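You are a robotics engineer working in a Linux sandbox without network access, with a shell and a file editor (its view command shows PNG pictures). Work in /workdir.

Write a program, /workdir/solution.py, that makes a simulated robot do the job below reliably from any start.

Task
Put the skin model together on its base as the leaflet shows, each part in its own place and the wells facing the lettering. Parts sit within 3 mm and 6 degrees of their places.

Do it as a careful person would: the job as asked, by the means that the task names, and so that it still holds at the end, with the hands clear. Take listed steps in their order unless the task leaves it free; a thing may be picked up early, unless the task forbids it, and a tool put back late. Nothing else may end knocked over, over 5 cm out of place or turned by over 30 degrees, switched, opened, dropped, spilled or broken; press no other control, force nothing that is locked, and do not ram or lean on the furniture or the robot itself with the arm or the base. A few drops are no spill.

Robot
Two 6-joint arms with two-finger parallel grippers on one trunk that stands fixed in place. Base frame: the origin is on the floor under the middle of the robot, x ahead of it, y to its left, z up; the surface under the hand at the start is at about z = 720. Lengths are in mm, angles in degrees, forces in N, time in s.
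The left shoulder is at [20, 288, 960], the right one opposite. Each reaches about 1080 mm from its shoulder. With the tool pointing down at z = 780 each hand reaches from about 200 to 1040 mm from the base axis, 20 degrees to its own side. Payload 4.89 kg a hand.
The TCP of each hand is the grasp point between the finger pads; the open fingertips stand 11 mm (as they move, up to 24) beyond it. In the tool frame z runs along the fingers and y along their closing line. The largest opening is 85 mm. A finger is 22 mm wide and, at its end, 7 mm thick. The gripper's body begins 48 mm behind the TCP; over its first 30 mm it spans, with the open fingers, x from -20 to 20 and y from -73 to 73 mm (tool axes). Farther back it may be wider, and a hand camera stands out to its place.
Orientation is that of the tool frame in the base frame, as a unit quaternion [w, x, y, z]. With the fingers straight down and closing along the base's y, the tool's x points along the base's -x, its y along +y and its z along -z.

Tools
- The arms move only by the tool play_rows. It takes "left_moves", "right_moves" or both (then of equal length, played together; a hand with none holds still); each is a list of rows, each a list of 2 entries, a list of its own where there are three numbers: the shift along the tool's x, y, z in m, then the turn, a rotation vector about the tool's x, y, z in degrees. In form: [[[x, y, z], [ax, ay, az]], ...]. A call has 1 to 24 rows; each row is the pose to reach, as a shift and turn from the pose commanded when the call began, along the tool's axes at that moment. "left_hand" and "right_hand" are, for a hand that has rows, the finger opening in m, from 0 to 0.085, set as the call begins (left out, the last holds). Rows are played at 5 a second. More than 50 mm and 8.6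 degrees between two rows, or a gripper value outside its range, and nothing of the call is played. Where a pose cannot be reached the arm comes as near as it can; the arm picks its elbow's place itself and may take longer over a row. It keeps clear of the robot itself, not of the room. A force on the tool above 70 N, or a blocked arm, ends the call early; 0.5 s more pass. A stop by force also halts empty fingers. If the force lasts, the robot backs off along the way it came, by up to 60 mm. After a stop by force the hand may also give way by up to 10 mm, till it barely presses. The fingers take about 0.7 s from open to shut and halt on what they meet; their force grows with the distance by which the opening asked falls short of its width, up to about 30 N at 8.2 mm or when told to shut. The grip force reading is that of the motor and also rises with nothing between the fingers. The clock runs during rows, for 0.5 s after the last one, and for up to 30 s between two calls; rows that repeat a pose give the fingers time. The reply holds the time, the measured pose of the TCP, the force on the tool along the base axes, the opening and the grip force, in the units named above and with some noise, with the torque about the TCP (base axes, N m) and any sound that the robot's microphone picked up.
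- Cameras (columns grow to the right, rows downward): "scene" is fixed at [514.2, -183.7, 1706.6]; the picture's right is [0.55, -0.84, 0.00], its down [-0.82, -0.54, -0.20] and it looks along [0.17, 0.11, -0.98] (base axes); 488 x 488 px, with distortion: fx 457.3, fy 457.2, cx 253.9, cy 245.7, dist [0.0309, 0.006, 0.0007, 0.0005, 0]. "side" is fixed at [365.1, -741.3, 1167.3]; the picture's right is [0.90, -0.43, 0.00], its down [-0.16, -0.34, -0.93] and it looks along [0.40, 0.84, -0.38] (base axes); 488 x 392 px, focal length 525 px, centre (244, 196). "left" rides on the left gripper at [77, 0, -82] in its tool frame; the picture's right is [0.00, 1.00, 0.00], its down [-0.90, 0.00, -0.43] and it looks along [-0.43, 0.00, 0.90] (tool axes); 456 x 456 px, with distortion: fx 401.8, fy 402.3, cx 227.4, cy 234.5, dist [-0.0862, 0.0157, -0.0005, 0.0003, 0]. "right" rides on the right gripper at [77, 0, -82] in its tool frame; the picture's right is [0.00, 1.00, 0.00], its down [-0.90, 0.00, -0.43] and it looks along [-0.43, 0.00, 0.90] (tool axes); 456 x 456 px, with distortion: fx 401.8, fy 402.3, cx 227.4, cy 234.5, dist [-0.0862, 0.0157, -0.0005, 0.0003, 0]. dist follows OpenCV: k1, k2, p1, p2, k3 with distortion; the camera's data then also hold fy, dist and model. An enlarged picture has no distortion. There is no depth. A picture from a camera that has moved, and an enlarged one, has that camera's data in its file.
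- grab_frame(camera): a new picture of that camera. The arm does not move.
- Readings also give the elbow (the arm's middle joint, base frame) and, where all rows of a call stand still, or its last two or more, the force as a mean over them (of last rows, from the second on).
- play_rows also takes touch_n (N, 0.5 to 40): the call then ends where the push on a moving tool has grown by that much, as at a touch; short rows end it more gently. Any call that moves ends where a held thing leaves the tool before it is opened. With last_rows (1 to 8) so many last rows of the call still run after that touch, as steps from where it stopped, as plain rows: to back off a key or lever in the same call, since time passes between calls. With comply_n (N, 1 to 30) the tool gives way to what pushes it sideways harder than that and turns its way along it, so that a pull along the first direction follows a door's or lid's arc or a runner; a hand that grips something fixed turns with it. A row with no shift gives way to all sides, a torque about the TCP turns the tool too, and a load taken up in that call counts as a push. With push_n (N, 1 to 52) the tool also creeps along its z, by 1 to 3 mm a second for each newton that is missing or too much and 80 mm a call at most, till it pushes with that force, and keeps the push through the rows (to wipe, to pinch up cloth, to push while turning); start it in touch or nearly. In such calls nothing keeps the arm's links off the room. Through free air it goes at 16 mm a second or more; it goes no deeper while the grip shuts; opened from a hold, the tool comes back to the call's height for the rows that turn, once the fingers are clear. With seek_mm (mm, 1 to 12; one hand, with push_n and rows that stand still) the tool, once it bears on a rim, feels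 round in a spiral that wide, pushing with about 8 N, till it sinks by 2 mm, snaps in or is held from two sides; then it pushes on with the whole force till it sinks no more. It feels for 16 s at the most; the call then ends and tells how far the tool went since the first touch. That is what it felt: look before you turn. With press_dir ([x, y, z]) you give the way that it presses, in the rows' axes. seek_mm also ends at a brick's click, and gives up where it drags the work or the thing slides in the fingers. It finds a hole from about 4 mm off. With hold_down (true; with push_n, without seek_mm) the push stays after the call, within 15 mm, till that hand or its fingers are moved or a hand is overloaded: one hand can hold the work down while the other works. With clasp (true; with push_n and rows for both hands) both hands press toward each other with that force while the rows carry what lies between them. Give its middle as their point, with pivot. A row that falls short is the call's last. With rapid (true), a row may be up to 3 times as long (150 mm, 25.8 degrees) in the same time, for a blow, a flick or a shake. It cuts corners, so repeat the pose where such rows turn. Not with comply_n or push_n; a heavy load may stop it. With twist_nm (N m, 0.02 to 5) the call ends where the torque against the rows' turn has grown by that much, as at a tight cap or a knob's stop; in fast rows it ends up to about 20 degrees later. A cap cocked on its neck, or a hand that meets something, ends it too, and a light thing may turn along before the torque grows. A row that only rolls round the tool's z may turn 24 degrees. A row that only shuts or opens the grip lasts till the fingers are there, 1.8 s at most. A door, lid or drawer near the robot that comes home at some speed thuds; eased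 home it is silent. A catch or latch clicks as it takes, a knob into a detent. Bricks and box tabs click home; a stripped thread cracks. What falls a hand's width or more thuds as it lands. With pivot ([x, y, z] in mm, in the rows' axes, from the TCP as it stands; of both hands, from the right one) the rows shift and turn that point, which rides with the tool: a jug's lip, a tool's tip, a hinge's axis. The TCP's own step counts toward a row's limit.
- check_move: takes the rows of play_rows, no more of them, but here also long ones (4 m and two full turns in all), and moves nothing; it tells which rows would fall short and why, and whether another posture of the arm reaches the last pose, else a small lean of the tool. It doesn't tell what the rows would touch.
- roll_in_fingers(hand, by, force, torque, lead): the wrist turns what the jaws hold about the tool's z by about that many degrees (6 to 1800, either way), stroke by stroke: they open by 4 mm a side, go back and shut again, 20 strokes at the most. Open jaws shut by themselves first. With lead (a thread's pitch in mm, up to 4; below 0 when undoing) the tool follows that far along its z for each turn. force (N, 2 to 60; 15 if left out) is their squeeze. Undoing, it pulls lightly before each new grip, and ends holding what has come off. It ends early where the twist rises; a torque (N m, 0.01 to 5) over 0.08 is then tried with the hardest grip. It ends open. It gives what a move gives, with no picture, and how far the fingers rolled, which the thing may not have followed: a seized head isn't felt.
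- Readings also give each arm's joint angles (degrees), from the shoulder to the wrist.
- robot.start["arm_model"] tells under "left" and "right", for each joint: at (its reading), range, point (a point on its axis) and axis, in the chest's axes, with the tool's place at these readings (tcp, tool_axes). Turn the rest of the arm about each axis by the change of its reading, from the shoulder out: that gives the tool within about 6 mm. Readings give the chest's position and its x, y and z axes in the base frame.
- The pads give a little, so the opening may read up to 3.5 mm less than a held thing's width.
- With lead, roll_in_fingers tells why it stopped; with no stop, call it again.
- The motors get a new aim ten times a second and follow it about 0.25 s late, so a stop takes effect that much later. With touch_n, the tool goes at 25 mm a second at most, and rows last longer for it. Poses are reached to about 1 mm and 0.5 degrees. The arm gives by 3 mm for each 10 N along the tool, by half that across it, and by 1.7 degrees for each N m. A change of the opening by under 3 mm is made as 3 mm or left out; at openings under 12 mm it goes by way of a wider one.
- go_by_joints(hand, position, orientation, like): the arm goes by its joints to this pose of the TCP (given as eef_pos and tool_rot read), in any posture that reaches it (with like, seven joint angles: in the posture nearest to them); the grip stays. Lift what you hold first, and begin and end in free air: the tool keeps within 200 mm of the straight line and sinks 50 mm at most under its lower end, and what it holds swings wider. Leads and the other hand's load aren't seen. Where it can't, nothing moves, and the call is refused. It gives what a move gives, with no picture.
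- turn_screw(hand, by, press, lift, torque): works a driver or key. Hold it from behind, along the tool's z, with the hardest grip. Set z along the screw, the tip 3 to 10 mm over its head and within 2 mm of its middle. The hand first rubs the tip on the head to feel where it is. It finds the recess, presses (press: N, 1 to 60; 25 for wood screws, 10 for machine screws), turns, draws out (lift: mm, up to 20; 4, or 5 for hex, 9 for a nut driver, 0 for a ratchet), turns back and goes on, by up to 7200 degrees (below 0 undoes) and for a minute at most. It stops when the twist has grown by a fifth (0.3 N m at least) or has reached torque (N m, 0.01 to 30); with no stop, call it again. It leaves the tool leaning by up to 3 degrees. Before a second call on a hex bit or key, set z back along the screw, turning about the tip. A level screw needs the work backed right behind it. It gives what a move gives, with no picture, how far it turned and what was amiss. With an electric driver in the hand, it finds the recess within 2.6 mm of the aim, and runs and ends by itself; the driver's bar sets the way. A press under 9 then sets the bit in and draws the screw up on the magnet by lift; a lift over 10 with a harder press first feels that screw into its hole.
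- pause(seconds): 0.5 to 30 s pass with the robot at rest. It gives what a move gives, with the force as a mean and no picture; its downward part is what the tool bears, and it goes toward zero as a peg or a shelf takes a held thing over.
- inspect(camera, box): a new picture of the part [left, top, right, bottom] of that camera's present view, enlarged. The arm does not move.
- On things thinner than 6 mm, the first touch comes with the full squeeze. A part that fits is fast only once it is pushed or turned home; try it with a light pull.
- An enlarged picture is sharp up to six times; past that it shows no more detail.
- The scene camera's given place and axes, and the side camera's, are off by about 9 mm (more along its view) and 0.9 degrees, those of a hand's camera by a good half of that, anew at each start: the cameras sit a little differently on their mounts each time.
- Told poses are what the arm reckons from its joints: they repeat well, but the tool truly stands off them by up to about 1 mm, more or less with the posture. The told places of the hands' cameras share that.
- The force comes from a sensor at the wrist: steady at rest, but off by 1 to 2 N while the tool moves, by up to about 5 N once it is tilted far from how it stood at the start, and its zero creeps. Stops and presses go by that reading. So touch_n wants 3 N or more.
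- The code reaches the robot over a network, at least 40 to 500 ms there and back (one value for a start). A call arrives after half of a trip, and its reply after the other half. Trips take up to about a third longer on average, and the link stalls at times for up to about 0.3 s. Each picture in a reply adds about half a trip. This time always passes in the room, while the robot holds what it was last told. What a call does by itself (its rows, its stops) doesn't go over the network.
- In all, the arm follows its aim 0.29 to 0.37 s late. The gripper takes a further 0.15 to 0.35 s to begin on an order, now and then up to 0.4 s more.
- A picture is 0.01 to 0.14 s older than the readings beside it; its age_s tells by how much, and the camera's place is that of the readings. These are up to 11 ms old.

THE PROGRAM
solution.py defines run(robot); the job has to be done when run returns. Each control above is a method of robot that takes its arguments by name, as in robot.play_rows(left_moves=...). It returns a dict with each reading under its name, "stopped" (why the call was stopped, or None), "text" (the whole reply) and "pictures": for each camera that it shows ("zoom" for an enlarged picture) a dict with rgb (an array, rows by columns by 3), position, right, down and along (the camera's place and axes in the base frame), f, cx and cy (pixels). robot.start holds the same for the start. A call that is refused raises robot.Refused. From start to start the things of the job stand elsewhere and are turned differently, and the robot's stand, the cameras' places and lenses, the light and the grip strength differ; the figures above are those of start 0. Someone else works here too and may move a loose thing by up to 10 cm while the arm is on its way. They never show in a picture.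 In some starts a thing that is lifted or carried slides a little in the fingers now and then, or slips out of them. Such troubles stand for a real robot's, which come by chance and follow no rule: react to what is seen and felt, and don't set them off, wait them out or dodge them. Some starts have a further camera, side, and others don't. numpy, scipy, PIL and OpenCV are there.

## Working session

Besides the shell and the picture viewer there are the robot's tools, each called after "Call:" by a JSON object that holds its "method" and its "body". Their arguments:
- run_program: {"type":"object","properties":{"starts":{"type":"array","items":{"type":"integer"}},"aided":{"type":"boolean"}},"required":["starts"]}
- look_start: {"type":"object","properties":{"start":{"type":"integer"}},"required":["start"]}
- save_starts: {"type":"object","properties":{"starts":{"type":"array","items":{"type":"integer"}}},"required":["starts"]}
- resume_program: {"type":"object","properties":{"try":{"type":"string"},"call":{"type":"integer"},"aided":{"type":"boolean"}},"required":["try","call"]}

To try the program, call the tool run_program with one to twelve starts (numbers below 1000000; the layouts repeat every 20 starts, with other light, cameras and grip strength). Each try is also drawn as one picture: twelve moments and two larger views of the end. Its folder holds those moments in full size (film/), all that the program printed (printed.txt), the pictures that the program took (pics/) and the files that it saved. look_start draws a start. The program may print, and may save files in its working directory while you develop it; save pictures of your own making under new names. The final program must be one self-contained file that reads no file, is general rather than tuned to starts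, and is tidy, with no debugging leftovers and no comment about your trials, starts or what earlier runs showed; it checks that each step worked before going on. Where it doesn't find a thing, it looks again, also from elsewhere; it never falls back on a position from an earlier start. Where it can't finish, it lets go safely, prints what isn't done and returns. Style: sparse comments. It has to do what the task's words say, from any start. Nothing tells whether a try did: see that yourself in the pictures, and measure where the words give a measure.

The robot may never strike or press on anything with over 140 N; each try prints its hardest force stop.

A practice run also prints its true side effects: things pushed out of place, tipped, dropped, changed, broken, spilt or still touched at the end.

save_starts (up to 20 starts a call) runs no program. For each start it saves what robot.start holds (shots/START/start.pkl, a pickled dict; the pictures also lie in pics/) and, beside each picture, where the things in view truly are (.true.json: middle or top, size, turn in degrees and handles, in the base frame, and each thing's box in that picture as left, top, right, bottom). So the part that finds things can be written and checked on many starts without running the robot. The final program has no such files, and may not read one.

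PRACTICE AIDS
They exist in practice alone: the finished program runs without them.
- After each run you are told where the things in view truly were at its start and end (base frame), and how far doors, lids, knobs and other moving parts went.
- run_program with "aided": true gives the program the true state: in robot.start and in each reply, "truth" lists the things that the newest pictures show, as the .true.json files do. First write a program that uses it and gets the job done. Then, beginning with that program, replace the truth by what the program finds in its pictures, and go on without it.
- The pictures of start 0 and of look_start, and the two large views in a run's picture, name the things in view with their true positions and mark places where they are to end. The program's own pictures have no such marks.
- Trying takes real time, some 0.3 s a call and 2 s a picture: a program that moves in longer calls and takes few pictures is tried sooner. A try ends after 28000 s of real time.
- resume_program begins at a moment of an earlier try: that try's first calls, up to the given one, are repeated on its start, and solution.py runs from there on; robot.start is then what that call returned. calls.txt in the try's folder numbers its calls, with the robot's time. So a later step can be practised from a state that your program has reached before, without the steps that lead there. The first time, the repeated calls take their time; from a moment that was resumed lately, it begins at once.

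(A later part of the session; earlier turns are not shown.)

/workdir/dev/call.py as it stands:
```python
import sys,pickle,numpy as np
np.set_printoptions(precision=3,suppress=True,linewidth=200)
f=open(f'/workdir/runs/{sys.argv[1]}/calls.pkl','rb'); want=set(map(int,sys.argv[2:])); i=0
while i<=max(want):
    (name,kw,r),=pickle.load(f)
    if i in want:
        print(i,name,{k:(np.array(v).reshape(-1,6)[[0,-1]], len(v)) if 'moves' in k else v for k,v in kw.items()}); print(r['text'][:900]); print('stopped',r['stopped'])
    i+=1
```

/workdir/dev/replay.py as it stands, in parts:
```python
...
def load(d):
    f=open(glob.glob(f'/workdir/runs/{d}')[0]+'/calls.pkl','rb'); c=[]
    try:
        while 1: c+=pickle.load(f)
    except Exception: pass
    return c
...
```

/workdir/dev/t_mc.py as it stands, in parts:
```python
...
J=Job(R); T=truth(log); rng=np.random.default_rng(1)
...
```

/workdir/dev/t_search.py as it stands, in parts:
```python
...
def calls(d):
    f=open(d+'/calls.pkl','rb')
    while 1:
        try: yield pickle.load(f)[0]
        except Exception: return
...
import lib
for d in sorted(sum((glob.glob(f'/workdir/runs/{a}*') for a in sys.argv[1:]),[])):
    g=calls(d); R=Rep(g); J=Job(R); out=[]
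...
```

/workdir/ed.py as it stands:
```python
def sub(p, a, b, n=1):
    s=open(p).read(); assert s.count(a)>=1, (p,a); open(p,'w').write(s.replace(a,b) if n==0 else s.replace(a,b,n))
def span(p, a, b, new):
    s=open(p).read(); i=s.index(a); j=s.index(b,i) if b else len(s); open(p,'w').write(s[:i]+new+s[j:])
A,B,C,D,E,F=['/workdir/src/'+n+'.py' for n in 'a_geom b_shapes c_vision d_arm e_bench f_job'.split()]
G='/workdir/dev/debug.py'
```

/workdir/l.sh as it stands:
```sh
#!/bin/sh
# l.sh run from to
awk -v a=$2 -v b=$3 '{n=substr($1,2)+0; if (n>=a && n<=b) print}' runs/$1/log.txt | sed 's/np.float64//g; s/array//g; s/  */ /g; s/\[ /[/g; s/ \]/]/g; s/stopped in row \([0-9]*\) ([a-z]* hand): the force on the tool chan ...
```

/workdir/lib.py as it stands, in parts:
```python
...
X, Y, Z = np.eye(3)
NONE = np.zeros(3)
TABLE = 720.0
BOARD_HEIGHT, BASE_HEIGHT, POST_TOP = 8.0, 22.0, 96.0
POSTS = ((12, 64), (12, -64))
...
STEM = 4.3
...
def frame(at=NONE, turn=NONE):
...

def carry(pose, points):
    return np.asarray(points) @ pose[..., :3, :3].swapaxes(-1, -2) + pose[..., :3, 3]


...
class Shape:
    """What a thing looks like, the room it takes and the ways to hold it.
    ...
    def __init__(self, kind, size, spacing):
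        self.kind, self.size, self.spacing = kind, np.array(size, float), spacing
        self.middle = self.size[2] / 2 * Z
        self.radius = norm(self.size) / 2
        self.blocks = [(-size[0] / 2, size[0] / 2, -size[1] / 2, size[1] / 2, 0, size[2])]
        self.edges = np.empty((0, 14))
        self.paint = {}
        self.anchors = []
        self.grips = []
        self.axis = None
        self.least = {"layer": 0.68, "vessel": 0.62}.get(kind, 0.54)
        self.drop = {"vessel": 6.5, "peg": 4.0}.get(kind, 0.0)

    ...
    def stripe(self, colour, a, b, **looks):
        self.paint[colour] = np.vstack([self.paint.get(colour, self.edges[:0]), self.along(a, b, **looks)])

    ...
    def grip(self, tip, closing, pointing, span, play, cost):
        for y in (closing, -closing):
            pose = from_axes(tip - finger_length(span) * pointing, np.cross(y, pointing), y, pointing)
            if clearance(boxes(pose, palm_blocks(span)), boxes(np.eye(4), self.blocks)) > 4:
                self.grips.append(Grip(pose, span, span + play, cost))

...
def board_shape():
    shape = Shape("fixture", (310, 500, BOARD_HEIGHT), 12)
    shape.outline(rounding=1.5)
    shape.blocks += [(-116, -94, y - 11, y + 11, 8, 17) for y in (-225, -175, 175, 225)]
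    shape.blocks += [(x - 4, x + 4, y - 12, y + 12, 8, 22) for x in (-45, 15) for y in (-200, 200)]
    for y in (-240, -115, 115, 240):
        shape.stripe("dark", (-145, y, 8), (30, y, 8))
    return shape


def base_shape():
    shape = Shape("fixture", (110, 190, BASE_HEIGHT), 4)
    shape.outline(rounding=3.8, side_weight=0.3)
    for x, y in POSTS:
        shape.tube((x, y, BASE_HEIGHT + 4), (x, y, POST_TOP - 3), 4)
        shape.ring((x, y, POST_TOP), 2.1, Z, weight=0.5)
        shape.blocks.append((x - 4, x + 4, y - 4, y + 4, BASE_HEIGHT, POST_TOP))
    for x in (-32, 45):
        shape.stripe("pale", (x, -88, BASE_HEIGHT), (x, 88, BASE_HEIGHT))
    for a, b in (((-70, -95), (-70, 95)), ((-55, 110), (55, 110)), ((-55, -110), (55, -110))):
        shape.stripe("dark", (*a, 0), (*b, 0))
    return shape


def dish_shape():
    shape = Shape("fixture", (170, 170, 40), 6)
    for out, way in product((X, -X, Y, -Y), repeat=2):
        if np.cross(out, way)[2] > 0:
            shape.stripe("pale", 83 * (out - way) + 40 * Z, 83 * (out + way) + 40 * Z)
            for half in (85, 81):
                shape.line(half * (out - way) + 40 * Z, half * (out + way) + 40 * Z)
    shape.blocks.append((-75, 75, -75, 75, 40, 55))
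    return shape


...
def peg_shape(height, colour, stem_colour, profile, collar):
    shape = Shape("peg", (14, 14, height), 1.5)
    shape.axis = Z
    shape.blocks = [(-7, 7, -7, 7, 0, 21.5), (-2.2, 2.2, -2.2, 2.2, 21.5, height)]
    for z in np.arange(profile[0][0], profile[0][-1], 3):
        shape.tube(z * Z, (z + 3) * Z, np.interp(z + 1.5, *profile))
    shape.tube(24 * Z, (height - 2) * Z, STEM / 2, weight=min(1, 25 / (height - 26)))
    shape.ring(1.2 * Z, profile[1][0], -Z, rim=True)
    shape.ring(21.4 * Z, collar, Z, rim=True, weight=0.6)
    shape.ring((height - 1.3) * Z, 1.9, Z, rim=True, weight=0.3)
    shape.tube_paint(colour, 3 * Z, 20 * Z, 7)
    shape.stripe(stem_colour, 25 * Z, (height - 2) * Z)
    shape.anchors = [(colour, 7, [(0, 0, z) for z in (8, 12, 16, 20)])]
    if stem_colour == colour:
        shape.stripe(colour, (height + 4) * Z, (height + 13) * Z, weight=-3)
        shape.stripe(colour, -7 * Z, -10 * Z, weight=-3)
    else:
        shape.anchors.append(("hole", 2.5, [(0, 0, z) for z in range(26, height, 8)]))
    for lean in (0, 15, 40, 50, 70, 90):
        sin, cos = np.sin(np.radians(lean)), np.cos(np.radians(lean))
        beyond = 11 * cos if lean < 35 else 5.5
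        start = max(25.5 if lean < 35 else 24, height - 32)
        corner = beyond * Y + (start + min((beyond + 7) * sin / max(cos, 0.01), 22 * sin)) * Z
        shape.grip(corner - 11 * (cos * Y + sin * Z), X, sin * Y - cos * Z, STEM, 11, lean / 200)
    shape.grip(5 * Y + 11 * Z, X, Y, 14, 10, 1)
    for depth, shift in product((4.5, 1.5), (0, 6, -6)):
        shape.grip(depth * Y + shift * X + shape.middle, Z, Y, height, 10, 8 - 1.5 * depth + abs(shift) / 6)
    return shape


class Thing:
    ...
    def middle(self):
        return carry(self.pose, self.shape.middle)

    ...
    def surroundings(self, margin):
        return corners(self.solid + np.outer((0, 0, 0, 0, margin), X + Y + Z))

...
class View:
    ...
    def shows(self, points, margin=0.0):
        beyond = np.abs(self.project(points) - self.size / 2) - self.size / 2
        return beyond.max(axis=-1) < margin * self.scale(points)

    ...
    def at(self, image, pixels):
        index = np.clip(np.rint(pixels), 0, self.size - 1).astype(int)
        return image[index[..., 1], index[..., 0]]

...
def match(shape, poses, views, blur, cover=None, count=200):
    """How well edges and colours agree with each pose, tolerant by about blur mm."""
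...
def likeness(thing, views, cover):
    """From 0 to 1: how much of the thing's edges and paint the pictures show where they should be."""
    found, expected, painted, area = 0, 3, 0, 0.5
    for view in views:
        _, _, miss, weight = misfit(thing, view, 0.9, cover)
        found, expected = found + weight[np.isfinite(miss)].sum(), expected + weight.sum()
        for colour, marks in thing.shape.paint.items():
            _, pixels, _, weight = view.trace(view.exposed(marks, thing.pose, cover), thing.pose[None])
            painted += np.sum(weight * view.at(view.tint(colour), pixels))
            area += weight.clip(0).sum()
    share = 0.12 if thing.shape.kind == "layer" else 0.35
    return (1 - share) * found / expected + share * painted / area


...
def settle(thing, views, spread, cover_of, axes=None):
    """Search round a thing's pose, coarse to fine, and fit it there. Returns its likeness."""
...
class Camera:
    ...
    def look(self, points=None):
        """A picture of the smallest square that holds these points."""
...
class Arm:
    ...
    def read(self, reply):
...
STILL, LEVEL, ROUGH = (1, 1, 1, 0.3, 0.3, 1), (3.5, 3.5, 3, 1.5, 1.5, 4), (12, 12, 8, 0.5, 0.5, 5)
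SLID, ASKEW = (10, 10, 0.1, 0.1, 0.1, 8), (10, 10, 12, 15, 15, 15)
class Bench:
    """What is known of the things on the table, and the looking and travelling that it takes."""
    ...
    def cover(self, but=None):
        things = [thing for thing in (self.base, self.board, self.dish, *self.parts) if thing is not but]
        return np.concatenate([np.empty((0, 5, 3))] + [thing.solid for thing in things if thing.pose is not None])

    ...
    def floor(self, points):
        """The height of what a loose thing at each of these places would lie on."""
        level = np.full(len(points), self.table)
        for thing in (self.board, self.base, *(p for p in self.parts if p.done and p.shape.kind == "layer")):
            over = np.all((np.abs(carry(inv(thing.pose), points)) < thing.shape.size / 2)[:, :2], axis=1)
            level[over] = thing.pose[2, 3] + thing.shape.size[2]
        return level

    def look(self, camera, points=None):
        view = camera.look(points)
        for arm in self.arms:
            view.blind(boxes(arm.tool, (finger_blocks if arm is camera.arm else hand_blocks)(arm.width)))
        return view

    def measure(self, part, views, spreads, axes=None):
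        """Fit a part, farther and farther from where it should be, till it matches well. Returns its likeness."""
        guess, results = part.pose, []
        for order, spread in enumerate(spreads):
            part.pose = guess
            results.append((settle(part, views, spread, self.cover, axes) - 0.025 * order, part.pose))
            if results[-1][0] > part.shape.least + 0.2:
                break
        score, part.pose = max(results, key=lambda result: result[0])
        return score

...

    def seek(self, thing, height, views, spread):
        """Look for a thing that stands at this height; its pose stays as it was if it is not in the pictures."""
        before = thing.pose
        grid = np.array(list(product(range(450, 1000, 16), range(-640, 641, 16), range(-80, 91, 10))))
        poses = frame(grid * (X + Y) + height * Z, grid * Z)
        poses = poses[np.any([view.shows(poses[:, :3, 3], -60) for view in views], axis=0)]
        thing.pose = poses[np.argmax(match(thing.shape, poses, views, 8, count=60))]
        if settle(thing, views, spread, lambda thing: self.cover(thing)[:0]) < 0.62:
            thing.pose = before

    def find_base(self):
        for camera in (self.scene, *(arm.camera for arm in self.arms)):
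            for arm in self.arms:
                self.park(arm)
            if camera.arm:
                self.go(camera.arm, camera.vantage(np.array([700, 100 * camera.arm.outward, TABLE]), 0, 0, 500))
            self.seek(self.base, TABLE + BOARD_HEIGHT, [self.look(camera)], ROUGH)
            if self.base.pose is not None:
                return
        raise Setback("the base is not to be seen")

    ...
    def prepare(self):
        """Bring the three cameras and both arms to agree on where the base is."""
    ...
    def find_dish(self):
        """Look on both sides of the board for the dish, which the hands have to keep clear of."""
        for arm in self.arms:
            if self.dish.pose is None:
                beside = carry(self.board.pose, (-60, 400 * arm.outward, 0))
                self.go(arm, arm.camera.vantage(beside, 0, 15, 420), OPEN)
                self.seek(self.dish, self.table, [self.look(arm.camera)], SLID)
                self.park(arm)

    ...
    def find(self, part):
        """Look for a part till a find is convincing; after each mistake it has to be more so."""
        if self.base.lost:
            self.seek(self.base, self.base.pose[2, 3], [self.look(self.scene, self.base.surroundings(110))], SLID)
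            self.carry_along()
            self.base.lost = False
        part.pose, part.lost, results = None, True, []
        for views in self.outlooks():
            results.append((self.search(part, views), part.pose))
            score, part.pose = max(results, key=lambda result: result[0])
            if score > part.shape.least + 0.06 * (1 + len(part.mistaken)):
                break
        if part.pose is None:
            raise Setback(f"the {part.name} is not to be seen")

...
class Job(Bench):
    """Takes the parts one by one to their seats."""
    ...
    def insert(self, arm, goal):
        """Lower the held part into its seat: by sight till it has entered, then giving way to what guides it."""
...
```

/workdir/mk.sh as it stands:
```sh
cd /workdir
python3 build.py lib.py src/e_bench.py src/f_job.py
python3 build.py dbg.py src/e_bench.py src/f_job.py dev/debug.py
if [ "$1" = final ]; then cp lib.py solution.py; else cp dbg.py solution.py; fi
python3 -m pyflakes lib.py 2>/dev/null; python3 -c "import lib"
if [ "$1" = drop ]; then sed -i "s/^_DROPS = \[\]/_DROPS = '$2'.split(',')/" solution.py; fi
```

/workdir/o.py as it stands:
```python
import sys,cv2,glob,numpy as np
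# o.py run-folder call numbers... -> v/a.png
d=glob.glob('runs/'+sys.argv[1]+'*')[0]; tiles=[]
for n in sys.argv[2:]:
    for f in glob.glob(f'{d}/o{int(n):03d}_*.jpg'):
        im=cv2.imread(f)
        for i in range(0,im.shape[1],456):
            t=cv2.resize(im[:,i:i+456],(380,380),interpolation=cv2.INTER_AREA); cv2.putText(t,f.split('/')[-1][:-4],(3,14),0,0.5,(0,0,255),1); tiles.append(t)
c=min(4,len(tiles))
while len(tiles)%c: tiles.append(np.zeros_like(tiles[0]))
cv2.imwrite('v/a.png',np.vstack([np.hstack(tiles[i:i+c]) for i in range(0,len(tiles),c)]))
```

```bash
cd /workdir && cat > /tmp/e.py <<'EOF'
from ed import *
span(E,'    def seek(','    def find_base','''    def seek(self, thing, height, view, spread):
        """Look for a thing that stands at this height; its pose stays as it was if it is not in the picture."""
        grid = np.array(list(product(range(450, 1000, 16), range(-640, 641, 16), range(-80, 91, 10))))
        poses = frame(grid * (X + Y) + height * Z, grid * Z)
        poses = poses[view.shows(poses[:, :3, 3], -100)]
        results = [(thing.shape.least, thing.pose)]
        for thing.pose in poses[np.argsort(-match(thing.shape, poses, [view], 8, count=60))[:3]]:
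            results.append((settle(thing, [view], spread, lambda thing: NO_BOXES), thing.pose))
        thing.pose = best_of(results)[1]

''')
sub(E,'TABLE + BOARD_HEIGHT, [self.look(camera)], ROUGH','TABLE + BOARD_HEIGHT, self.look(camera), ROUGH')
sub(E,'self.table, [self.look(arm.camera)], SLID','self.table, self.look(arm.camera), SLID')
sub(E,'[self.look(self.scene, self.base.surroundings(110))], SLID','self.look(self.scene, self.base.surroundings(110)), SLID')
sub(E,'max(results, key=lambda result: result[0])','best_of(results)',0)
sub(E,'np.concatenate([np.empty((0, 5, 3))] + [','np.concatenate([NO_BOXES] + [')
sub(A,'NONE = np.zeros(3)\n','NONE = np.zeros(3)\nNO_BOXES = np.empty((0, 5, 3))\n')
sub(A,'def carry(pose','''def best_of(results):
    return max(results, key=lambda result: result[0])


def carry(pose''')
sub(B,'''            shape.stripe("pale", 83 * (out - way) + 40 * Z, 83 * (out + way) + 40 * Z)\n''','')
sub(B,'Shape("fixture", (110, 190','Shape("base", (110, 190')
sub(B,'Shape("fixture", (310','Shape("board", (310')
sub(B,'Shape("fixture", (170','Shape("dish", (170')
sub(B,'{"layer": 0.68, "vessel": 0.62}.get(kind, 0.54)','{"dish": 0.75, "layer": 0.68, "peg": 0.54}.get(kind, 0.62)')
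sub(C,'share = 0.12 if thing.shape.kind == "layer" else 0.35','share = {"dish": 0, "layer": 0.12}.get(thing.shape.kind, 0.35)')
EOF
PYTHONPATH=. python3 /tmp/e.py && sh mk.sh && grep -n fixture lib.py; cat > dev/t_dish.py <<'EOF'
import sys,pickle,glob,re,time; sys.path.insert(0,'/workdir')
from lib import *
import lib
np.set_printoptions(precision=2,suppress=True,linewidth=200)
def calls(d):
    f=open(d+'/calls.pkl','rb')
    while 1:
        try: yield pickle.load(f)[0]
        except Exception: return
class End(Exception): pass
class Rep:
    Refused=End
    def __init__(s,g): s.g=g; s.start=next(g)[2]; s.n=0
    def __getattr__(s,name):
        def call(**kw):
            c=next(s.g); s.n+=1; assert c[0]==name,(s.n,c[0],name); s.last=c[2]; return c[2]
        return call
s0=lib.settle; out=[]
def s1(t,*a):
    r=s0(t,*a)
    if sys._getframe(1).f_code.co_name=='seek': out.append(f'{t.name} {r:.2f} {t.middle[:2].round()}')
    return r
lib.settle=s1
Bench.locate=lambda s,v:None
for d in sorted(sum((glob.glob(f'/workdir/runs/{a}*') for a in sys.argv[1:]),[])):
    g=calls(d); R=Rep(g); J=Job(R); out.clear()
    try: J.prepare()
    except Exception as e: out.append(repr(e))
    print(d[-7:],' '.join(out),flush=True)
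EOF
python3 dev/t_dish.py 018 019 020
```

```text
start62 base 0.93 [719.  43.] base 0.92 [719.  43.] base 0.91 [719.  43.] dish 0.91 [700. 475.] dish 0.91 [700. 475.] dish 0.91 [700. 475.]
start69 base 0.90 [710. 109.] base 0.91 [710. 109.] base 0.90 [710. 109.] dish 0.94 [700. 525.] dish 0.94 [700. 525.] dish 0.93 [700. 525.]
start72 base 0.88 [712. -15.] base 0.88 [713. -15.] base 0.89 [713. -14.] Setback('the left arm was stopped on its way')
start73 base 0.94 [714.  34.] base 0.94 [713.  34.] base 0.94 [713.  34.] dish 0.93 [699. 475.] dish 0.93 [699. 475.] dish 0.93 [699. 475.]
start74 base 0.94 [715. 139.] base 0.94 [715. 139.] base 0.94 [715. 139.] dish 0.91 [699. 575.] dish 0.91 [699. 575.] dish 0.91 [699. 575.]
start75 base 0.93 [682.  40.] base 0.89 [687.  43.] base 0.89 [687.  43.] dish 0.92 [699. 475.] dish 0.92 [699. 475.] dish 0.92 [699. 475.]
start76 base 0.94 [697.  86.] base 0.94 [697.  86.] base 0.95 [697.  86.] dish 0.93 [701. 525.] dish 0.93 [701. 525.] dish 0.93 [701. 525.]
start78 base 0.94 [722.  36.] base 0.94 [722.  36.] base 0.94 [722.  36.] dish 0.92 [700. 475.] dish 0.92 [700. 475.] dish 0.94 [699. 475.]
start80 base 0.94 [693.  -8.] base 0.93 [693.  -8.] base 0.93 [693.  -8.] dish 0.94 [700. 425.] dish 0.93 [700. 425.] dish 0.94 [700. 425.]
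start81 base 0.95 [722.  93.] base 0.95 [721.  93.] base 0.95 [722.  93.] dish 0.92 [699. 526.] dish 0.92 [699. 526.] dish 0.93 [699. 526.]
start83 base 0.94 [706.   2.] base 0.94 [706.   2.] base 0.94 [706.   2.] dish 0.94 [699. 425.] dish 0.93 [699. 425.] dish 0.93 [700. 425.]
start85 base 0.91 [701.  30.] base 0.92 [701.  30.] base 0.92 [701.  30.] dish 0.91 [700. 475.] dish 0.91 [700. 475.] dish 0.91 [700. 475.]
start87 base 0.89 [702.  42.] base 0.90 [702.  42.] base 0.90 [702.  42.] dish 0.92 [699. 475.] dish 0.92 [699. 475.] dish 0.92 [699. 475.]
start91 base 0.95 [709.  23.] base 0.95 [708.  25.] base 0.95 [708.  25.] Setback('the left arm was stopped on its way')
```

```bash
cd /workdir && grep -n "play" runs/020_start83/log.txt | grep -v "changed" | grep "stop" | cut -c1-250; cat runs/020_start83/printed.txt | head -30
```

```text
118:[261 551s]    play right [666.2, -160.2, 884.3] F [0.4, 0.5, -0.6] w 0.0 stopped in row 5 (right hand): the held thing left the tool; the comma
128:[285 607s]    play right [486.1, -142.1, 757.4] F [0.6, 1.3, 2.2] w 0.0 stopped in row 20 (right hand): the force on the tool passed its limit
185:[417 877s]    play right [660.0, -228.7, 895.5] F [1.3, 0.4, -1.2] w 0.0 stopped in row 5 (right hand): the held thing left the tool; the comma
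Setback: test drop of the fat layer.
Setback: test drop of the artery.
Setback: test drop of the vein.
Setback: the sweat gland slipped out of the fingers.
Setback: the sweat gland slipped out of the fingers.
Setback: the right hair slipped out of the fingers.
The skin model is put together.
```

```bash
cd /workdir && ./l.sh 020_start83 250 300; python3 dev/call.py 020_start83 283 284 285 | cut -c1-1500; ls runs/020_start83/film
```

```text
[251 531s] examine sweat gland 0.91 at [666.3 -161.1 753.] moved [-1.2 0.1 1.9] z-axis [-0.9 0.3] err [0.3 -0.1 2.] true yaw -122.0 tilt 0
[251 531s] plan_to_seat sweat gland 0.7 right grip [0 0 49.7] open 15.3 pick [-0.3 -0.9] -15 place [0 0.] 90 at [682.4 3.9 792.2] cpu 0.0
[254 538s] recheck sweat gland 0.93 at [666.8 -161.6 751.3] moved [0.5 -0.5 0.] z-axis [-0.9 0.3] err [0.8 -0.6 0.3] true yaw -122.0 tilt 0
[257 544s] play right [665.9, -161.4, 778.0] F [0.5, 0.1, -0.3] w 16.0 
[258 546s] play right [665.9, -161.4, 778.0] F [0.6, 0.2, -0.4] w 4.3 
[261 551s] play right [666.2, -160.2, 884.3] F [0.4, 0.5, -0.6] w 0.0 stopped in row 5 (right hand): the held thing left the tool; the comma
[262 553s] SETBACK the sweat gland slipped out of the fingers
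[269 556s] search sweat gland 0.89 (([687.8, -142 , 732.3]), (0.03)) err [0.8 0 -2.7] true yaw -48.0 tilt 90 cpu 4.5
[272 572s] examine sweat gland 0.92 at [688.9 -140.8 733.] moved [1.1 1.2 0.7] z-axis [47.1 42.9] err [1.9 1.2 -2.] true yaw -48.0 tilt 90
[274 578s] examine sweat gland 0.90 at [688.3 -141.3 734.3] moved [-0.6 -0.5 1.2] z-axis [47.3 42.7] err [1.3 0.7 -0.7] true yaw -48.0 tilt 90
[274 578s] plan_to_seat sweat gland none cpu 0.3
[274 578s] plan_to_spot sweat gland 4.4 right grip [0 -19.3 11.] open 24 pick [0.1 -0.1] 43 place [0 -0.] 90 at [485 -153.1 727.2] cpu 1.2
[277 588s] recheck sweat gland 0.89 at [687.4 -141.8 735.2] moved [-0.8 -0.5 -0.] z-axis [47.3 42.7] err [0.4 0.2 0.2] true yaw -48.0 tilt 90
[280 594s] play right [678.4, -151.1, 753.9] F [0.6, 0.4, -0.3] w 23.9 
[281 596s] play right [677.9, -150.1, 754.1] F [0.6, 0.5, -0.5] w 14.0 
[285 607s] play right [486.1, -142.1, 757.4] F [0.6, 1.3, 2.2] w 0.0 stopped in row 20 (right hand): the force on the tool passed its limit
[286 609s] SETBACK the sweat gland slipped out of the fingers
[293 614s] search sweat gland 0.69 (([491 , -143.2, 743.2]), (1.0)) err [-0 -10.2 16.2] true yaw 0.0 tilt 90 cpu 3.6
[296 628s] examine sweat gland 0.43 at [489.4 -149.3 743.5] moved [-1.6 -6.1 0.4] z-axis [-2.4 2.8] err [-1.6 -16.3 16.5] true yaw 0.0 tilt 90
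[296 628s] examine sweat gland 0.71 at [484.7 -143.6 737.2] moved [-6.3 -0.5 -5.9] z-axis [-28.8 20.3] err [-6.3 -10.6 10.2] true yaw 0.0 tilt 90
[297 628s] search sweat gland 0.80 (([491.8, -131.5, 726.3]), (-0.05)) err [0.8 1.5 -0.7] true yaw 0.0 tilt 90 cpu 1.4
[300 636s] examine sweat gland 0.92 at [491.3 -133.3 727.1] moved [-0.5 -1.8 0.7] z-axis [0 88.7] err [0.3 -0.3 0.1] true yaw 0.0 tilt 90
[300 636s] plan_to_seat sweat gland none cpu 0.1
[300 636s] plan_to_spot sweat gland 8.7 right grip [0 -18.5 45.9] open 15.3 pick [-51.3 0.] 90 place [20 -34.6] 30 at [485.1 -170.1 720.2] cpu 0.2
283 play_rows {'right_moves': (array([[-0.   ,  0.   , -0.005,  0.   ,  0.   ,  0.   ],
       [-0.   ,  0.   , -0.014,  0.   ,  0.   ,  0.   ]]), 4)}
t: 598.9
left_eef_pos: [390.2, 479.8, 911.1]
left_tool_rot: [-0.001, 0.0, 1.0, 0.001]
left_wrist_force: [0.1, -0.8, -0.5]
left_torque: [0.11, 0.02, 0.0]
left_width: 85.3
left_finger_force: 0.0
left_joint angles: [-33.7, -16.4, 0.0, 139.6, 123.2, 90.2, -33.7]
left_elbow: [-35.9, 348.1, 1368.0]
right_eef_pos: [678.1, -150.1, 768.0]
right_tool_rot: [0.001, -0.366, 0.931, 0.001]
right_wrist_force: [0.8, 0.4, -1.1]
right_torque: [-0.02, 0.09, 0.02]
right_width: 14.0
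right_finger_force: 24.6
right_joint angles: [12.0, 40.8, 0.0, 93.0, 133.9, 89.8, -30.8]
right_elbow: [330.1, -354.9, 1282.0]
right joints allow a turn about the tool's z of: [200.0, -140.0]
chest position: [-0.1, 0.1, 959.9]
chest axes: [[1.0, 0.0, 0.0], [0.0, 1.0, 0.0], [0.0, 0.0, 1.0]]
stopped None
284 play_rows {'right_moves': (array([[ -0.   ,   0.   ,  -0.021,  -0.   ,  -0.   ,  -0.   ],
       [  0.136,   0.137,  -0.063,  -0.006,   0.124, -47.109]]), 12)}
t: 602.3
left_eef_pos: [390.2, 479.8, 911.1]
left_tool_rot: [-0.001, 0.001, 1.0, 0.001]
left_wrist_force: [0.2, -0.4, -0.2]
left_torque: [0.05, 0.04, 0.01]
left_width: 85.3
left_finger_force: 0.0
left_joint angles: [-33.7, -16.4, 0.0, 139.6, 123.2, 90.2, -33.7]
left_elbow: [-35.9, 348.1, 1368.0]
right_eef_pos: [485.5, -142.5, 831.4]
right_tool_rot: [-0.003, -0.707, 0.707, -0.001]
right_wrist_force: [1.0, 0.5, -0.9]
right_torque: [-0.03, 0.11, 0.0]
right_width: 14.0
right_finger_force: 24.9
right_joint angles: [18.0, 17.6, 0.0, 120.4, 137.8, 90.3, -72.0]
right_elbow: [179.9, -374.2, 1365.2]
right joints allow a turn about the tool's z of: [240.0, -100.0]
chest position: [-0.1, 0.1, 959.9]
chest axes: [[1.0, 0.0, 0.0], [0.0, 1.0, 0.0], [0.0, 0.0, 1.0]]
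stopped None
285 play_rows {'right_moves': (array([[-0.   ,  0.   ,  0.004,  0.002, -0.006, -0.   ],
       [-0.   ,  0.   ,  0.079,  0.049, -0.119, -0.   ]]), 20), 'touch_n': 3}
t: 607.4
left_eef_pos: [390.1, 479.9, 911.1]
left_tool_rot: [-0.001, 0.0, 1.0, 0.001]
left_wrist_force: [-0.2, -0.7, 0.0]
left_torque: [0.1, -0.03, -0.01]
left_width: 85.3
left_finger_force: 0.2
left_joint angles: [-33.7, -16.4, 0.0, 139.6, 123.2, 90.2, -33.7]
left_elbow: [-35.9, 348.1, 1368.0]
right_eef_pos: [486.1, -142.1, 757.4]
right_tool_rot: [0.002, -0.706, 0.708, -0.007]
right_wrist_force: [0.6, 1.3, 2.2]
right_torque: [0.01, 0.08, 0.02]
right_width: 0.0
right_finger_force: 19.9
right_joint angles: [18.1, 27.1, 0.0, 123.0, 150.7, 90.6, -71.7]
right_elbow: [241.9, -353.2, 1338.1]
right joints allow a turn about the tool's z of: [240.0, -100.0]
chest position: [-0.1, 0.1, 959.9]
chest axes: [[1.0, 0.0, 0.0], [0.0, 1.0, 0.0], [0.0, 0.0, 1.0]]
stops so far: 1, the hardest at 70 N
stopped in row 20 (right hand): the force on the tool passed its limit at 70 N (the readings are from afte
stopped stopped in row 20 (right hand): the force on the tool passed its limit at 70 N (the readings are from after the stop); the commanded pose is now the measured one
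00_0s.png
01_40s.png
02_66s.png
03_136s.png
04_191s.png
05_275s.png
06_345s.png
07_479s.png
08_599s.png
09_824s.png
10_965s.png
11_1112s.png
```

View /workdir/runs/020_start83/o297_examine.jpg

```text
The path /workdir/runs/020_start83/o297_examine.jpg does not exist. Please provide a valid path.
```

```bash
cd /workdir && ls runs/020_start83/o29* runs/020_start83/o30*; python3 o.py 020_start83 277 296 300; ./l.sh 020_start83 300 345 | cut -c1-170
```

```text
runs/020_start83/o296_examine.jpg
runs/020_start83/o300_examine.jpg
runs/020_start83/o303_recheck.jpg
[300 636s] examine sweat gland 0.92 at [491.3 -133.3 727.1] moved [-0.5 -1.8 0.7] z-axis [0 88.7] err [0.3 -0.3 0.1] true yaw 0.0 tilt 90
[300 636s] plan_to_seat sweat gland none cpu 0.1
[300 636s] plan_to_spot sweat gland 8.7 right grip [0 -18.5 45.9] open 15.3 pick [-51.3 0.] 90 place [20 -34.6] 30 at [485.1 -170.1 720.2] cpu 0.2
[303 642s] recheck sweat gland 0.95 at [491.1 -133 727.1] moved [-0.2 0.2 0.] z-axis [-0.4 88.7] err [0.1 -0 0.1] true yaw 0.0 tilt 90
[306 649s] play right [490.7, -109.7, 745.2] F [0.1, 1.1, 1.3] w 14.8 
[307 651s] play right [490.6, -109.6, 745.2] F [0.1, 0.9, 1.4] w 4.3 
[313 668s] play right [468.7, -179.8, 771.8] F [0.3, 2.4, 1.0] w 4.3 
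[314 670s] play right [468.5, -179.8, 766.0] F [0.1, 2.2, 1.1] w 4.3 TOUCH4
[317 675s] advance sweat gland done=False cpu 7.3
[319 678s] examine sweat gland 0.90 at [485.4 -170.5 744.9] moved [0.4 -0.1 1.6] z-axis [0.2 -0.1] err [0.4 -0.5 1.9] true yaw -82.0 tilt 0
[321 682s] examine sweat gland 0.93 at [484.8 -170.6 745.2] moved [-0.7 -0.1 0.3] z-axis [0.1 0.3] err [-0.2 -0.6 2.2] true yaw -82.0 tilt 0
[321 682s] plan_to_seat sweat gland 2.7 right grip [0 0 49.7] open 15.3 pick [-0.3 0.1] 45 place [0 0.] 45 at [682.4 3.9 792.2] cpu 0.1
[324 688s] recheck sweat gland 0.92 at [485.9 -169.6 743.2] moved [1.1 0.9 0.] z-axis [0.1 0.3] err [0.9 0.4 0.2] true yaw -82.0 tilt 0
[327 694s] play right [485.6, -169.6, 769.5] F [0.8, 0.4, -0.6] w 15.5 
[328 696s] play right [485.6, -169.6, 769.5] F [0.8, 0.5, -0.4] w 4.3 
[334 707s] model dermis 0.98 best 0.98 moved [-0 0.1 0.]
[334 707s] check_load sweat gland 0.87 at [681.1 3.2 860.4] moved [-1.1 -0.8 2.6] z-axis [0.2 1.3] err [-0.9 0.2 2.4] true yaw -83.0 tilt 0
[336 713s] play right [683.3, 4.7, 837.6] F [0.8, 0.4, -0.5] w 4.3 TOUCH9
[342 720s] model dermis 0.98 best 0.98 moved [-0 0.1 0.]
[342 720s] confirm sweat gland 0.92 at [682.3 4.6 810.9] moved [-0.2 0.7 -0.2] z-axis [1.5 -0.5] err [-0.7 -0.4 -0.1] true yaw -83.0 tilt 0
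[343 726s] advance sweat gland done=True (([0., 0., 0.]), (0.0)) cpu 1.8
```

View /workdir/v/a.png

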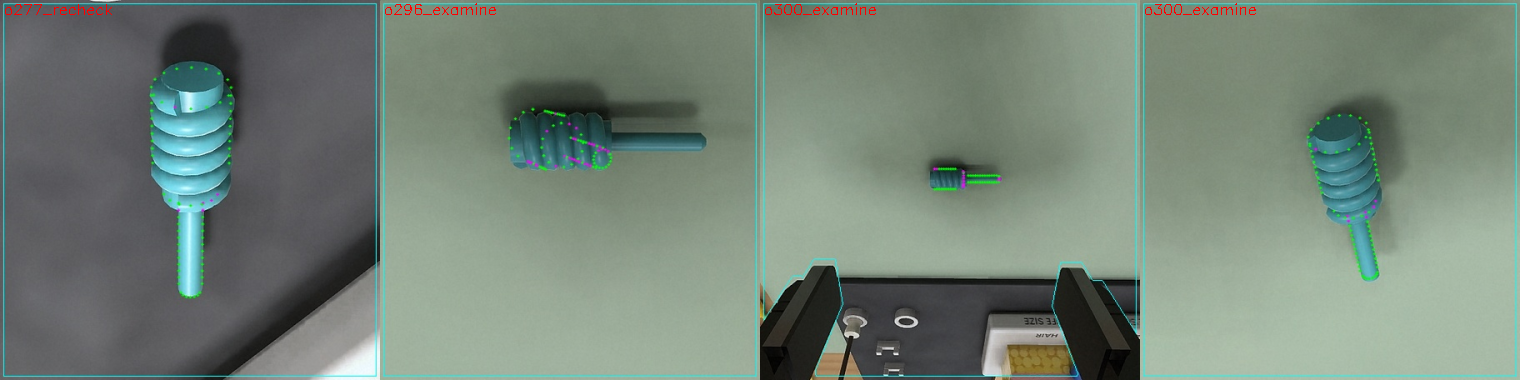

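```bash
cd /workdir && grep -n "SETBACK\|TEST DROP\|advance\|plan_to" runs/020_start85/log.txt | sed 's/ cpu.*//' | cut -c1-170 | head -48 | tail -36; ls runs/020_start85/o*examine* | sed -n '18,30p' | tr '\n' ' '; cat dev/t_mc.py
```

```text
71:[161 316s] plan_to_seat vein 6.8 right grip [  0.  -46.2  27.8] open 20.0 pick [1.  9.8] -6 place [-0. 10.] 0 at [705.1  23.9 775.6]
80:[184 360s] advance vein done=True (array([0., 0., 0.]), np.float64(3.0875483052549308e-18))
83:[188 366s] plan_to_seat dermis 0.2 right grip [ 0.   0.  35.9] open 68.0 pick [ 0.  -0.3] 96 place [-0.  0.] 90 at [705.1  39.9 775.3]
87:[198 386s] TEST DROP dermis [704.2  39.6 860.7]
88:[199 388s] SETBACK test drop of the dermis
92:[210 412s] advance dermis done=True (array([0., 0., 0.]), np.float64(3.087548305255637e-18))
95:[216 426s] plan_to_seat sweat gland none
96:[216 426s] plan_to_spot sweat gland none
97:[216 426s] plan_to_shove sweat gland None
98:[216 426s] SETBACK there is no way to take the sweat gland
102:[228 448s] plan_to_seat sweat gland none
103:[228 448s] plan_to_spot sweat gland none
104:[228 448s] plan_to_shove sweat gland None
105:[228 448s] SETBACK there is no way to take the sweat gland
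120:[268 521s] plan_to_seat sweat gland none
121:[268 521s] plan_to_spot sweat gland none
122:[268 521s] plan_to_shove sweat gland None
123:[268 521s] SETBACK there is no way to take the sweat gland
140:[310 598s] plan_to_seat sweat gland none
141:[310 598s] plan_to_spot sweat gland none
142:[310 598s] plan_to_shove sweat gland None
143:[310 598s] SETBACK there is no way to take the sweat gland
160:[352 674s] plan_to_seat sweat gland none
161:[352 674s] plan_to_spot sweat gland none
162:[352 674s] plan_to_shove sweat gland None
163:[352 674s] SETBACK there is no way to take the sweat gland
179:[393 747s] plan_to_seat sweat gland none
180:[393 747s] plan_to_spot sweat gland none
181:[393 747s] plan_to_shove sweat gland None
182:[393 747s] SETBACK there is no way to take the sweat gland
199:[435 822s] plan_to_seat sweat gland none
200:[435 822s] plan_to_spot sweat gland none
201:[435 822s] plan_to_shove sweat gland None
202:[435 822s] SETBACK there is no way to take the sweat gland
221:[477 896s] SETBACK the sweat gland is not where it was seen
240:[520 972s] SETBACK the sweat gland is not where it was seen
runs/020_start85/o210_examine.jpg runs/020_start85/o214_examine.jpg runs/020_start85/o216_examine.jpg runs/020_start85/o226_examine.jpg runs/020_start85/o228_examine.jpg runs/020_start85/o266_examine.jpg runs/020_start85/o268_examine.jpg runs/020_start85/o306_examine.jpg runs/020_start85/o310_examine.jpg runs/020_start85/o348_examine.jpg runs/020_start85/o352_examine.jpg runs/020_start85/o390_examine.jpg runs/020_start85/o393_examine.jpg from util import *
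from collections import Counter
s,log=next(logs([0]))
class R: start=log['start']
N={'fat layer': 'fat layer', 'dermis': 'dermis layer', 'epidermis': 'epidermis layer', 'artery': 'model artery', 'vein': 'model vein', 'sweat gland': 'sweat gland', 'nerve ending': 'nerve ending'}
J=Job(R); T=truth(log); rng=np.random.default_rng(1)
hairs=sorted([t for t in T if t['name']=='hair follicle'],key=lambda t:t['centre'][1])
n=int(sys.argv[1])
for k in map(int,sys.argv[2:]):
    C=Counter(); worst=0
    for trial in range(n):
        by=rng.choice([-60,40,140]); J.base.pose=frame((705,by,728)); J.board.pose=frame((765,by,720))
        for i,p in enumerate(J.parts):
            t=[t for t in T if t['name']==N[p.name]][0] if p.name in N else hairs[i==6]
            p.pose=frame(np.array(t['centre'])+(by+10)*Y,(t['yaw']+(90 if p.shape.kind=='layer' else 0))*Z)@frame(-p.shape.middle); p.done=False
            if i<k: p.pose=p.goal; p.done=True
        p=J.parts[k]; rests=p.shape.rests()
        while 1:
            r=rng.choice({'layer':[0,0,0,3,4,5],'peg':[0,1,1,1]}.get(p.shape.kind,[0]))
            at=np.array([rng.uniform(570,900),by+rng.uniform(-280,280),0]) if trial%2 else np.array([rng.uniform(620,800),by+rng.uniform(-130,130),0])
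            at[2]=J.floor(at[None])[0]
            p.pose=frame(at,rng.choice([rng.uniform(0,360),90*rng.integers(4)+rng.normal()*5])*Z)@rests[r]
            if clearance(boxes(raised(p.pose,0.5),p.shape.blocks),J.obstacles(p))>0: break
        if trial%4==0 and p.shape.axis is not None and (r or p.shape.kind=='vessel'):   # rolled against a wall
            while 1:
                p.pose=frame(at,90*rng.integers(4)*Z)@rests[r]; d=np.cross(Z,p.pose[:3,:3]@p.shape.axis)*rng.choice([-1,1]); ok=False
                for _ in range(80):
                    if clearance(boxes(raised(p.pose,0.5),p.shape.blocks),J.obstacles(p))<0.4: break
                    p.pose=frame(d)@p.pose; ok=True
                else: ok=False
                if ok and abs(J.floor(p.middle[None])[0]-at[2])<1: break
                at=np.array([rng.uniform(570,850),by+rng.uniform(-200,200),0]); at[2]=J.floor(at[None])[0]
        st=p.pose; seq=[]
        for _ in range(5):
            t0=time.time()
            if J.plan_to_seat(p,p.pose): seq.append('seat'); break
            elif p.shape.kind=='layer' and (q:=J.plan_to_shove(p,J.plan_to_seat)): seq.append('shove'); p.pose=q.goal
            elif q:=J.plan_to_spot(p,p.pose): seq.append('spot%d'%round(q.goal[2,2])); p.pose=q.goal
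            elif q:=J.plan_to_shove(p,J.plan_to_lift): seq.append('push'); p.pose=q.goal
            else: seq.append('FAIL'); break
            worst=max(worst,time.time()-t0)
        C[(int(min(r,4)),*seq)]+=1
        if seq[-1]!='seat': print('  ',p.name,r,by,(carry(st,p.shape.middle)-by*Y).round(),'axis',(st[:3,2] if p.shape.kind=='peg' else st[:3,1])[:2],seq,flush=True)
    print(p.name,dict(C),'worst %.0fs'%worst,flush=True)
```

```bash
cd /workdir && ./l.sh 020_start85 36 37 | cut -c1-150; ./l.sh 020_start85 150 160 | cut -c1-150; ./l.sh 020_start85 211 216 | cut -c1-170; python3 o.py 020_start85 216 228; ls runs/020_start85/film
```

```text
[37 59s] search fat layer 0.99 (([869.2, 169.9, 742.5]), (1.0)) err [-0.8 -0.1 1.5] true yaw -90.0 tilt 0 cpu 4.8
[37 59s] search artery 0.92 (([752.1, 241.7, 733.4]), (1.0)) err [2.1 1.7 -8.6] true yaw -90.0 tilt 0 cpu 1.1
[37 59s] search vein 0.96 (([753.5, -163 , 729.4]), (1.0)) err [3.5 -3 -12.6] true yaw -90.0 tilt 0 cpu 1.3
[37 59s] search dermis 0.98 (([894.4, -98.6, 747.3]), (1.0)) err [-0.6 0.4 1.3] true yaw -84.0 tilt 0 cpu 4.3
[37 59s] search sweat gland 0.84 (([694.8, -126.7, 749.]), (1.0)) err [0.8 -0.7 -2.] true yaw 119.0 tilt 0 cpu 1.4
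[37 59s] search nerve ending 0.85 (([620.1, 190.1, 746.]), (1.0)) err [0.1 0.1 -2.] true yaw -56.0 tilt 0 cpu 1.0
[37 59s] search left hair 0.85 (([660.4, -185.4, 761.3]), (1.0)) err [0.4 -0.4 -0.7] true yaw -90.0 tilt 0 cpu 2.2
[37 59s] search right hair 0.83 (([659.4, 264.6, 764.1]), (1.0)) err [-0.6 -0.4 2.1] true yaw -90.0 tilt 0 cpu 2.1
[37 59s] search epidermis 0.96 (([800.4, 40.1, 736.2]), (1.0)) err [-0.6 0.1 2.2] true yaw -90.0 tilt 0 cpu 5.5
[150 291s] examine vein 0.98 at [744 -65.5 733.3] moved [0.5 -0 -0.4] z-axis [-0.1 0.] err [0 -0.5 -0.7] true yaw 85.0 tilt 90
[150 291s] advance vein done=False cpu 6.8
[153 299s] examine artery 0.96 at [706.2 55.3 774.6] moved [1.1 -0.6 -0.5] z-axis [-0.3 -0.] err [0.2 0.3 -1.4] true yaw -90.0 tilt 23
[155 303s] examine artery 0.96 at [705.9 55.3 774.9] moved [-0.3 0 0.3] z-axis [-0.2 -0.] err [-0.1 0.3 -1.1] true yaw -90.0 tilt 23
[155 303s] advance artery done=True (([0., 0., 0.]), (3.0875483052549308e-18)) cpu 0.4
[159 312s] examine vein 0.97 at [743.6 -65.5 733.7] moved [-0.4 -0.1 0.4] z-axis [0.1 0.] err [-0.4 -0.5 -0.3] true yaw 85.0 tilt 90
[214 422s] examine sweat gland 0.89 at [676 -150.3 736.1] moved [-1.4 0.8 2.1] z-axis [-35.7 -54.1] err [-2 -0.3 1.1] true yaw 145.0 tilt 90
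[216 426s] examine sweat gland 0.88 at [676.1 -150.5 736.1] moved [0.1 -0.2 -0.] z-axis [-34.5 -55.5] err [-1.9 -0.5 1.1] true yaw 145.0 tilt 90
[216 426s] plan_to_seat sweat gland none cpu 0.1
[216 426s] plan_to_spot sweat gland none cpu 0.1
[216 426s] plan_to_shove sweat gland None cpu 1.3
[216 426s] SETBACK there is no way to take the sweat gland
00_0s.png
01_44s.png
02_121s.png
03_187s.png
04_263s.png
05_412s.png
06_589s.png
07_920s.png
08_1077s.png
09_1265s.png
10_1571s.png
11_1774s.png
```

View /workdir/v/a.png

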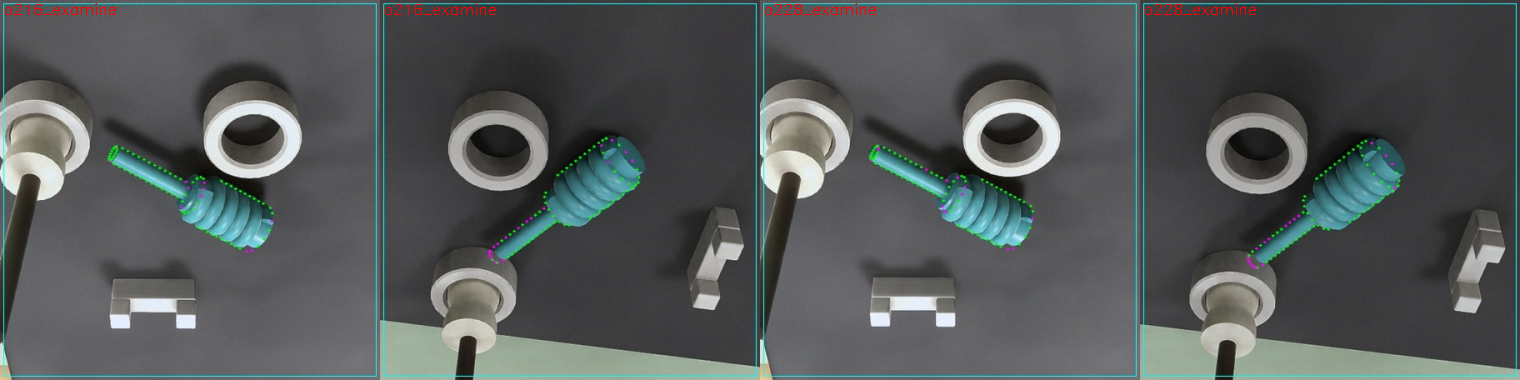

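```bash
cd /workdir && cat > /tmp/e.py <<'EOF'
from ed import *
sub(B,'''    shape.blocks += [(-116, -94, y - 11, y + 11, 8, 17) for y in (-225, -175, 175, 225)]
''','''    shape.blocks += [(-105 - deep, -105 + deep, y - wide, y + wide, 8, 17)
                     for y in (-225, -175, 175, 225) for deep, wide in ((11, 5), (8.7, 8.7), (5, 11))]
''')
sub(B,'''    shape.grip(5 * Y + 11 * Z, X, Y, 14, 10, 1)
''','''    for shift, play in product((0, 8, -8, -14), (10, 5)):
        shape.grip(5 * Y + (11 + shift) * Z, X, Y, 14, play, 3 - play / 5 + abs(shift) / 8)
    for shift in (-5, 2):
        shape.grip(5 * Y + (height + shift) * Z, X, Y, STEM, 8, 3.5 + shift / 5)
''')
EOF
PYTHONPATH=. python3 /tmp/e.py && sh mk.sh && cd dev && python3 - <<'EOF'
s=open('t_mc.py').read()
s=s.replace("            at[2]=J.floor(at[None])[0]\n            p.pose","            if os.environ.get('NEAR'): at=np.array([rng.uniform(625,800),by+rng.choice([-1,1])*rng.uniform(140,250),0])\n            at[2]=J.floor(at[None])[0]\n            p.pose").replace("from collections","import os\nfrom collections")
open('t_mc.py','w').write(s)
EOF
(NEAR=1 timeout 560 python3 t_mc.py 60 4 6 > /tmp/a.txt &  timeout 560 python3 t_mc.py 60 4 6 > /tmp/b.txt; wait); cat /tmp/a.txt /tmp/b.txt
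```

```text
sweat gland {(1, 'spot0', 'spot1', 'seat'): 38, (1, 'spot1', 'seat'): 10, (0, 'seat'): 12} worst 3s
left hair {(1, 'spot0', 'spot1', 'seat'): 29, (0, 'seat'): 16, (1, 'spot1', 'seat'): 15} worst 3s
   sweat gland 1 -60 [682. 210. 735.] axis [0.49 0.87] ['FAIL']
   sweat gland 1 40 [ 704. -112.  735.] axis [-0.92 -0.39] ['FAIL']
   sweat gland 1 40 [739. -50. 757.] axis [0. 1.] ['FAIL']
   sweat gland 1 -60 [785.  93. 735.] axis [ 0.98 -0.18] ['FAIL']
sweat gland {(1, 'spot0', 'spot1', 'seat'): 31, (1, 'spot1', 'seat'): 10, (0, 'seat'): 15, (1, 'FAIL'): 4} worst 3s
   left hair 1 40 [671. -55. 757.] axis [0. 1.] ['FAIL']
   left hair 1 40 [636.  34. 735.] axis [-0.21 -0.98] ['FAIL']
   left hair 1 -60 [668. -30. 757.] axis [ 0.16 -0.99] ['FAIL']
left hair {(0, 'seat'): 16, (1, 'spot0', 'spot1', 'seat'): 19, (1, 'spot1', 'seat'): 21, (1, 'FAIL'): 3, (1, 'push', 'spot0', 'spot1', 'seat'): 1} worst 7s
```

```bash
cd /workdir && for f in runs/01[4-9]*/log.txt runs/02*/log.txt; do grep -A3 "held thing left" $f | grep "left the\|search" | sed 's/np.float64//g; s/array//g; s/  */ /g; s/ F .*//; s/ err.*//; s/ cpu.*//' | tr '\n' ' ' | sed 's/\[[0-9]* [0-9]*s\] play/\n/g; s/\[[0-9]* [0-9]*s\] search/->/g'; done | grep -v "fat\|dermis" | cut -c1-130
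```

```text
 left [582.2, 247.1, 784.2] -> nerve ending (([583.1, 248.3, 739.8]), (1.0)) 
 left [665.4, 102.1, 913.8] -> nerve ending (([653.2, 150.8, 748.1]), (1.0)) 
 right [711.0, -1.6, 872.3] -> vein (([728.4, -60.2, 735.5]), (1.0)) 
 right [670.6, -13.1, 886.1] -> sweat gland (([678.7, -83.8, 733. ]), (0.01)) 
 left [661.0, 258.6, 895.9] -> left hair (([660.8, 265.7, 761.8]), (1.0)) 
 left [631.3, 347.9, 883.4] -> nerve ending (([700.9, 426.8, 726. ]), (0.01)) 
 left [576.5, 160.5, 868.9] -> nerve ending (([576.6, 161. , 739.7]), (1.0)) 
 right [677.0, -41.3, 894.7] -> right hair (([ 670. , -102.3, 761.5]), (1.0)) 
 right [670.1, -24.6, 924.6] -> left hair (([620.7, -56.2, 735.4]), (-0.01)) 
 right [583.9, -44.8, 863.5] -> left hair (([626.9, -46.7, 734.8]), (0.0)) 
 left [517.0, 70.6, 760.7] -> nerve ending (([538.4, 76.1, 725.6]), (0.01)) 
 left [486.2, 130.6, 883.2] -> sweat gland (([516.5, 135.9, 726. ]), (0.05)) 
 right [486.9, 130.4, 886.0] -> sweat gland None 
 right [666.2, -160.2, 884.3] -> sweat gland 0.89 (([ 687.8, -142. , 732.3]), (0.03)) 
 right [660.0, -228.7, 895.5] -> right hair 0.84 (([ 660.3, -235.4, 762.1]), (1.0)) 
 right [664.3, -134.5, 926.2] -> left hair 0.86 (([ 730.5, -244.7, 727.3]), (-0.0)) 
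 left [664.5, 208.5, 941.0] -> right hair 0.79 (([654.6, 323.3, 726.6]), (0.0)) 
```

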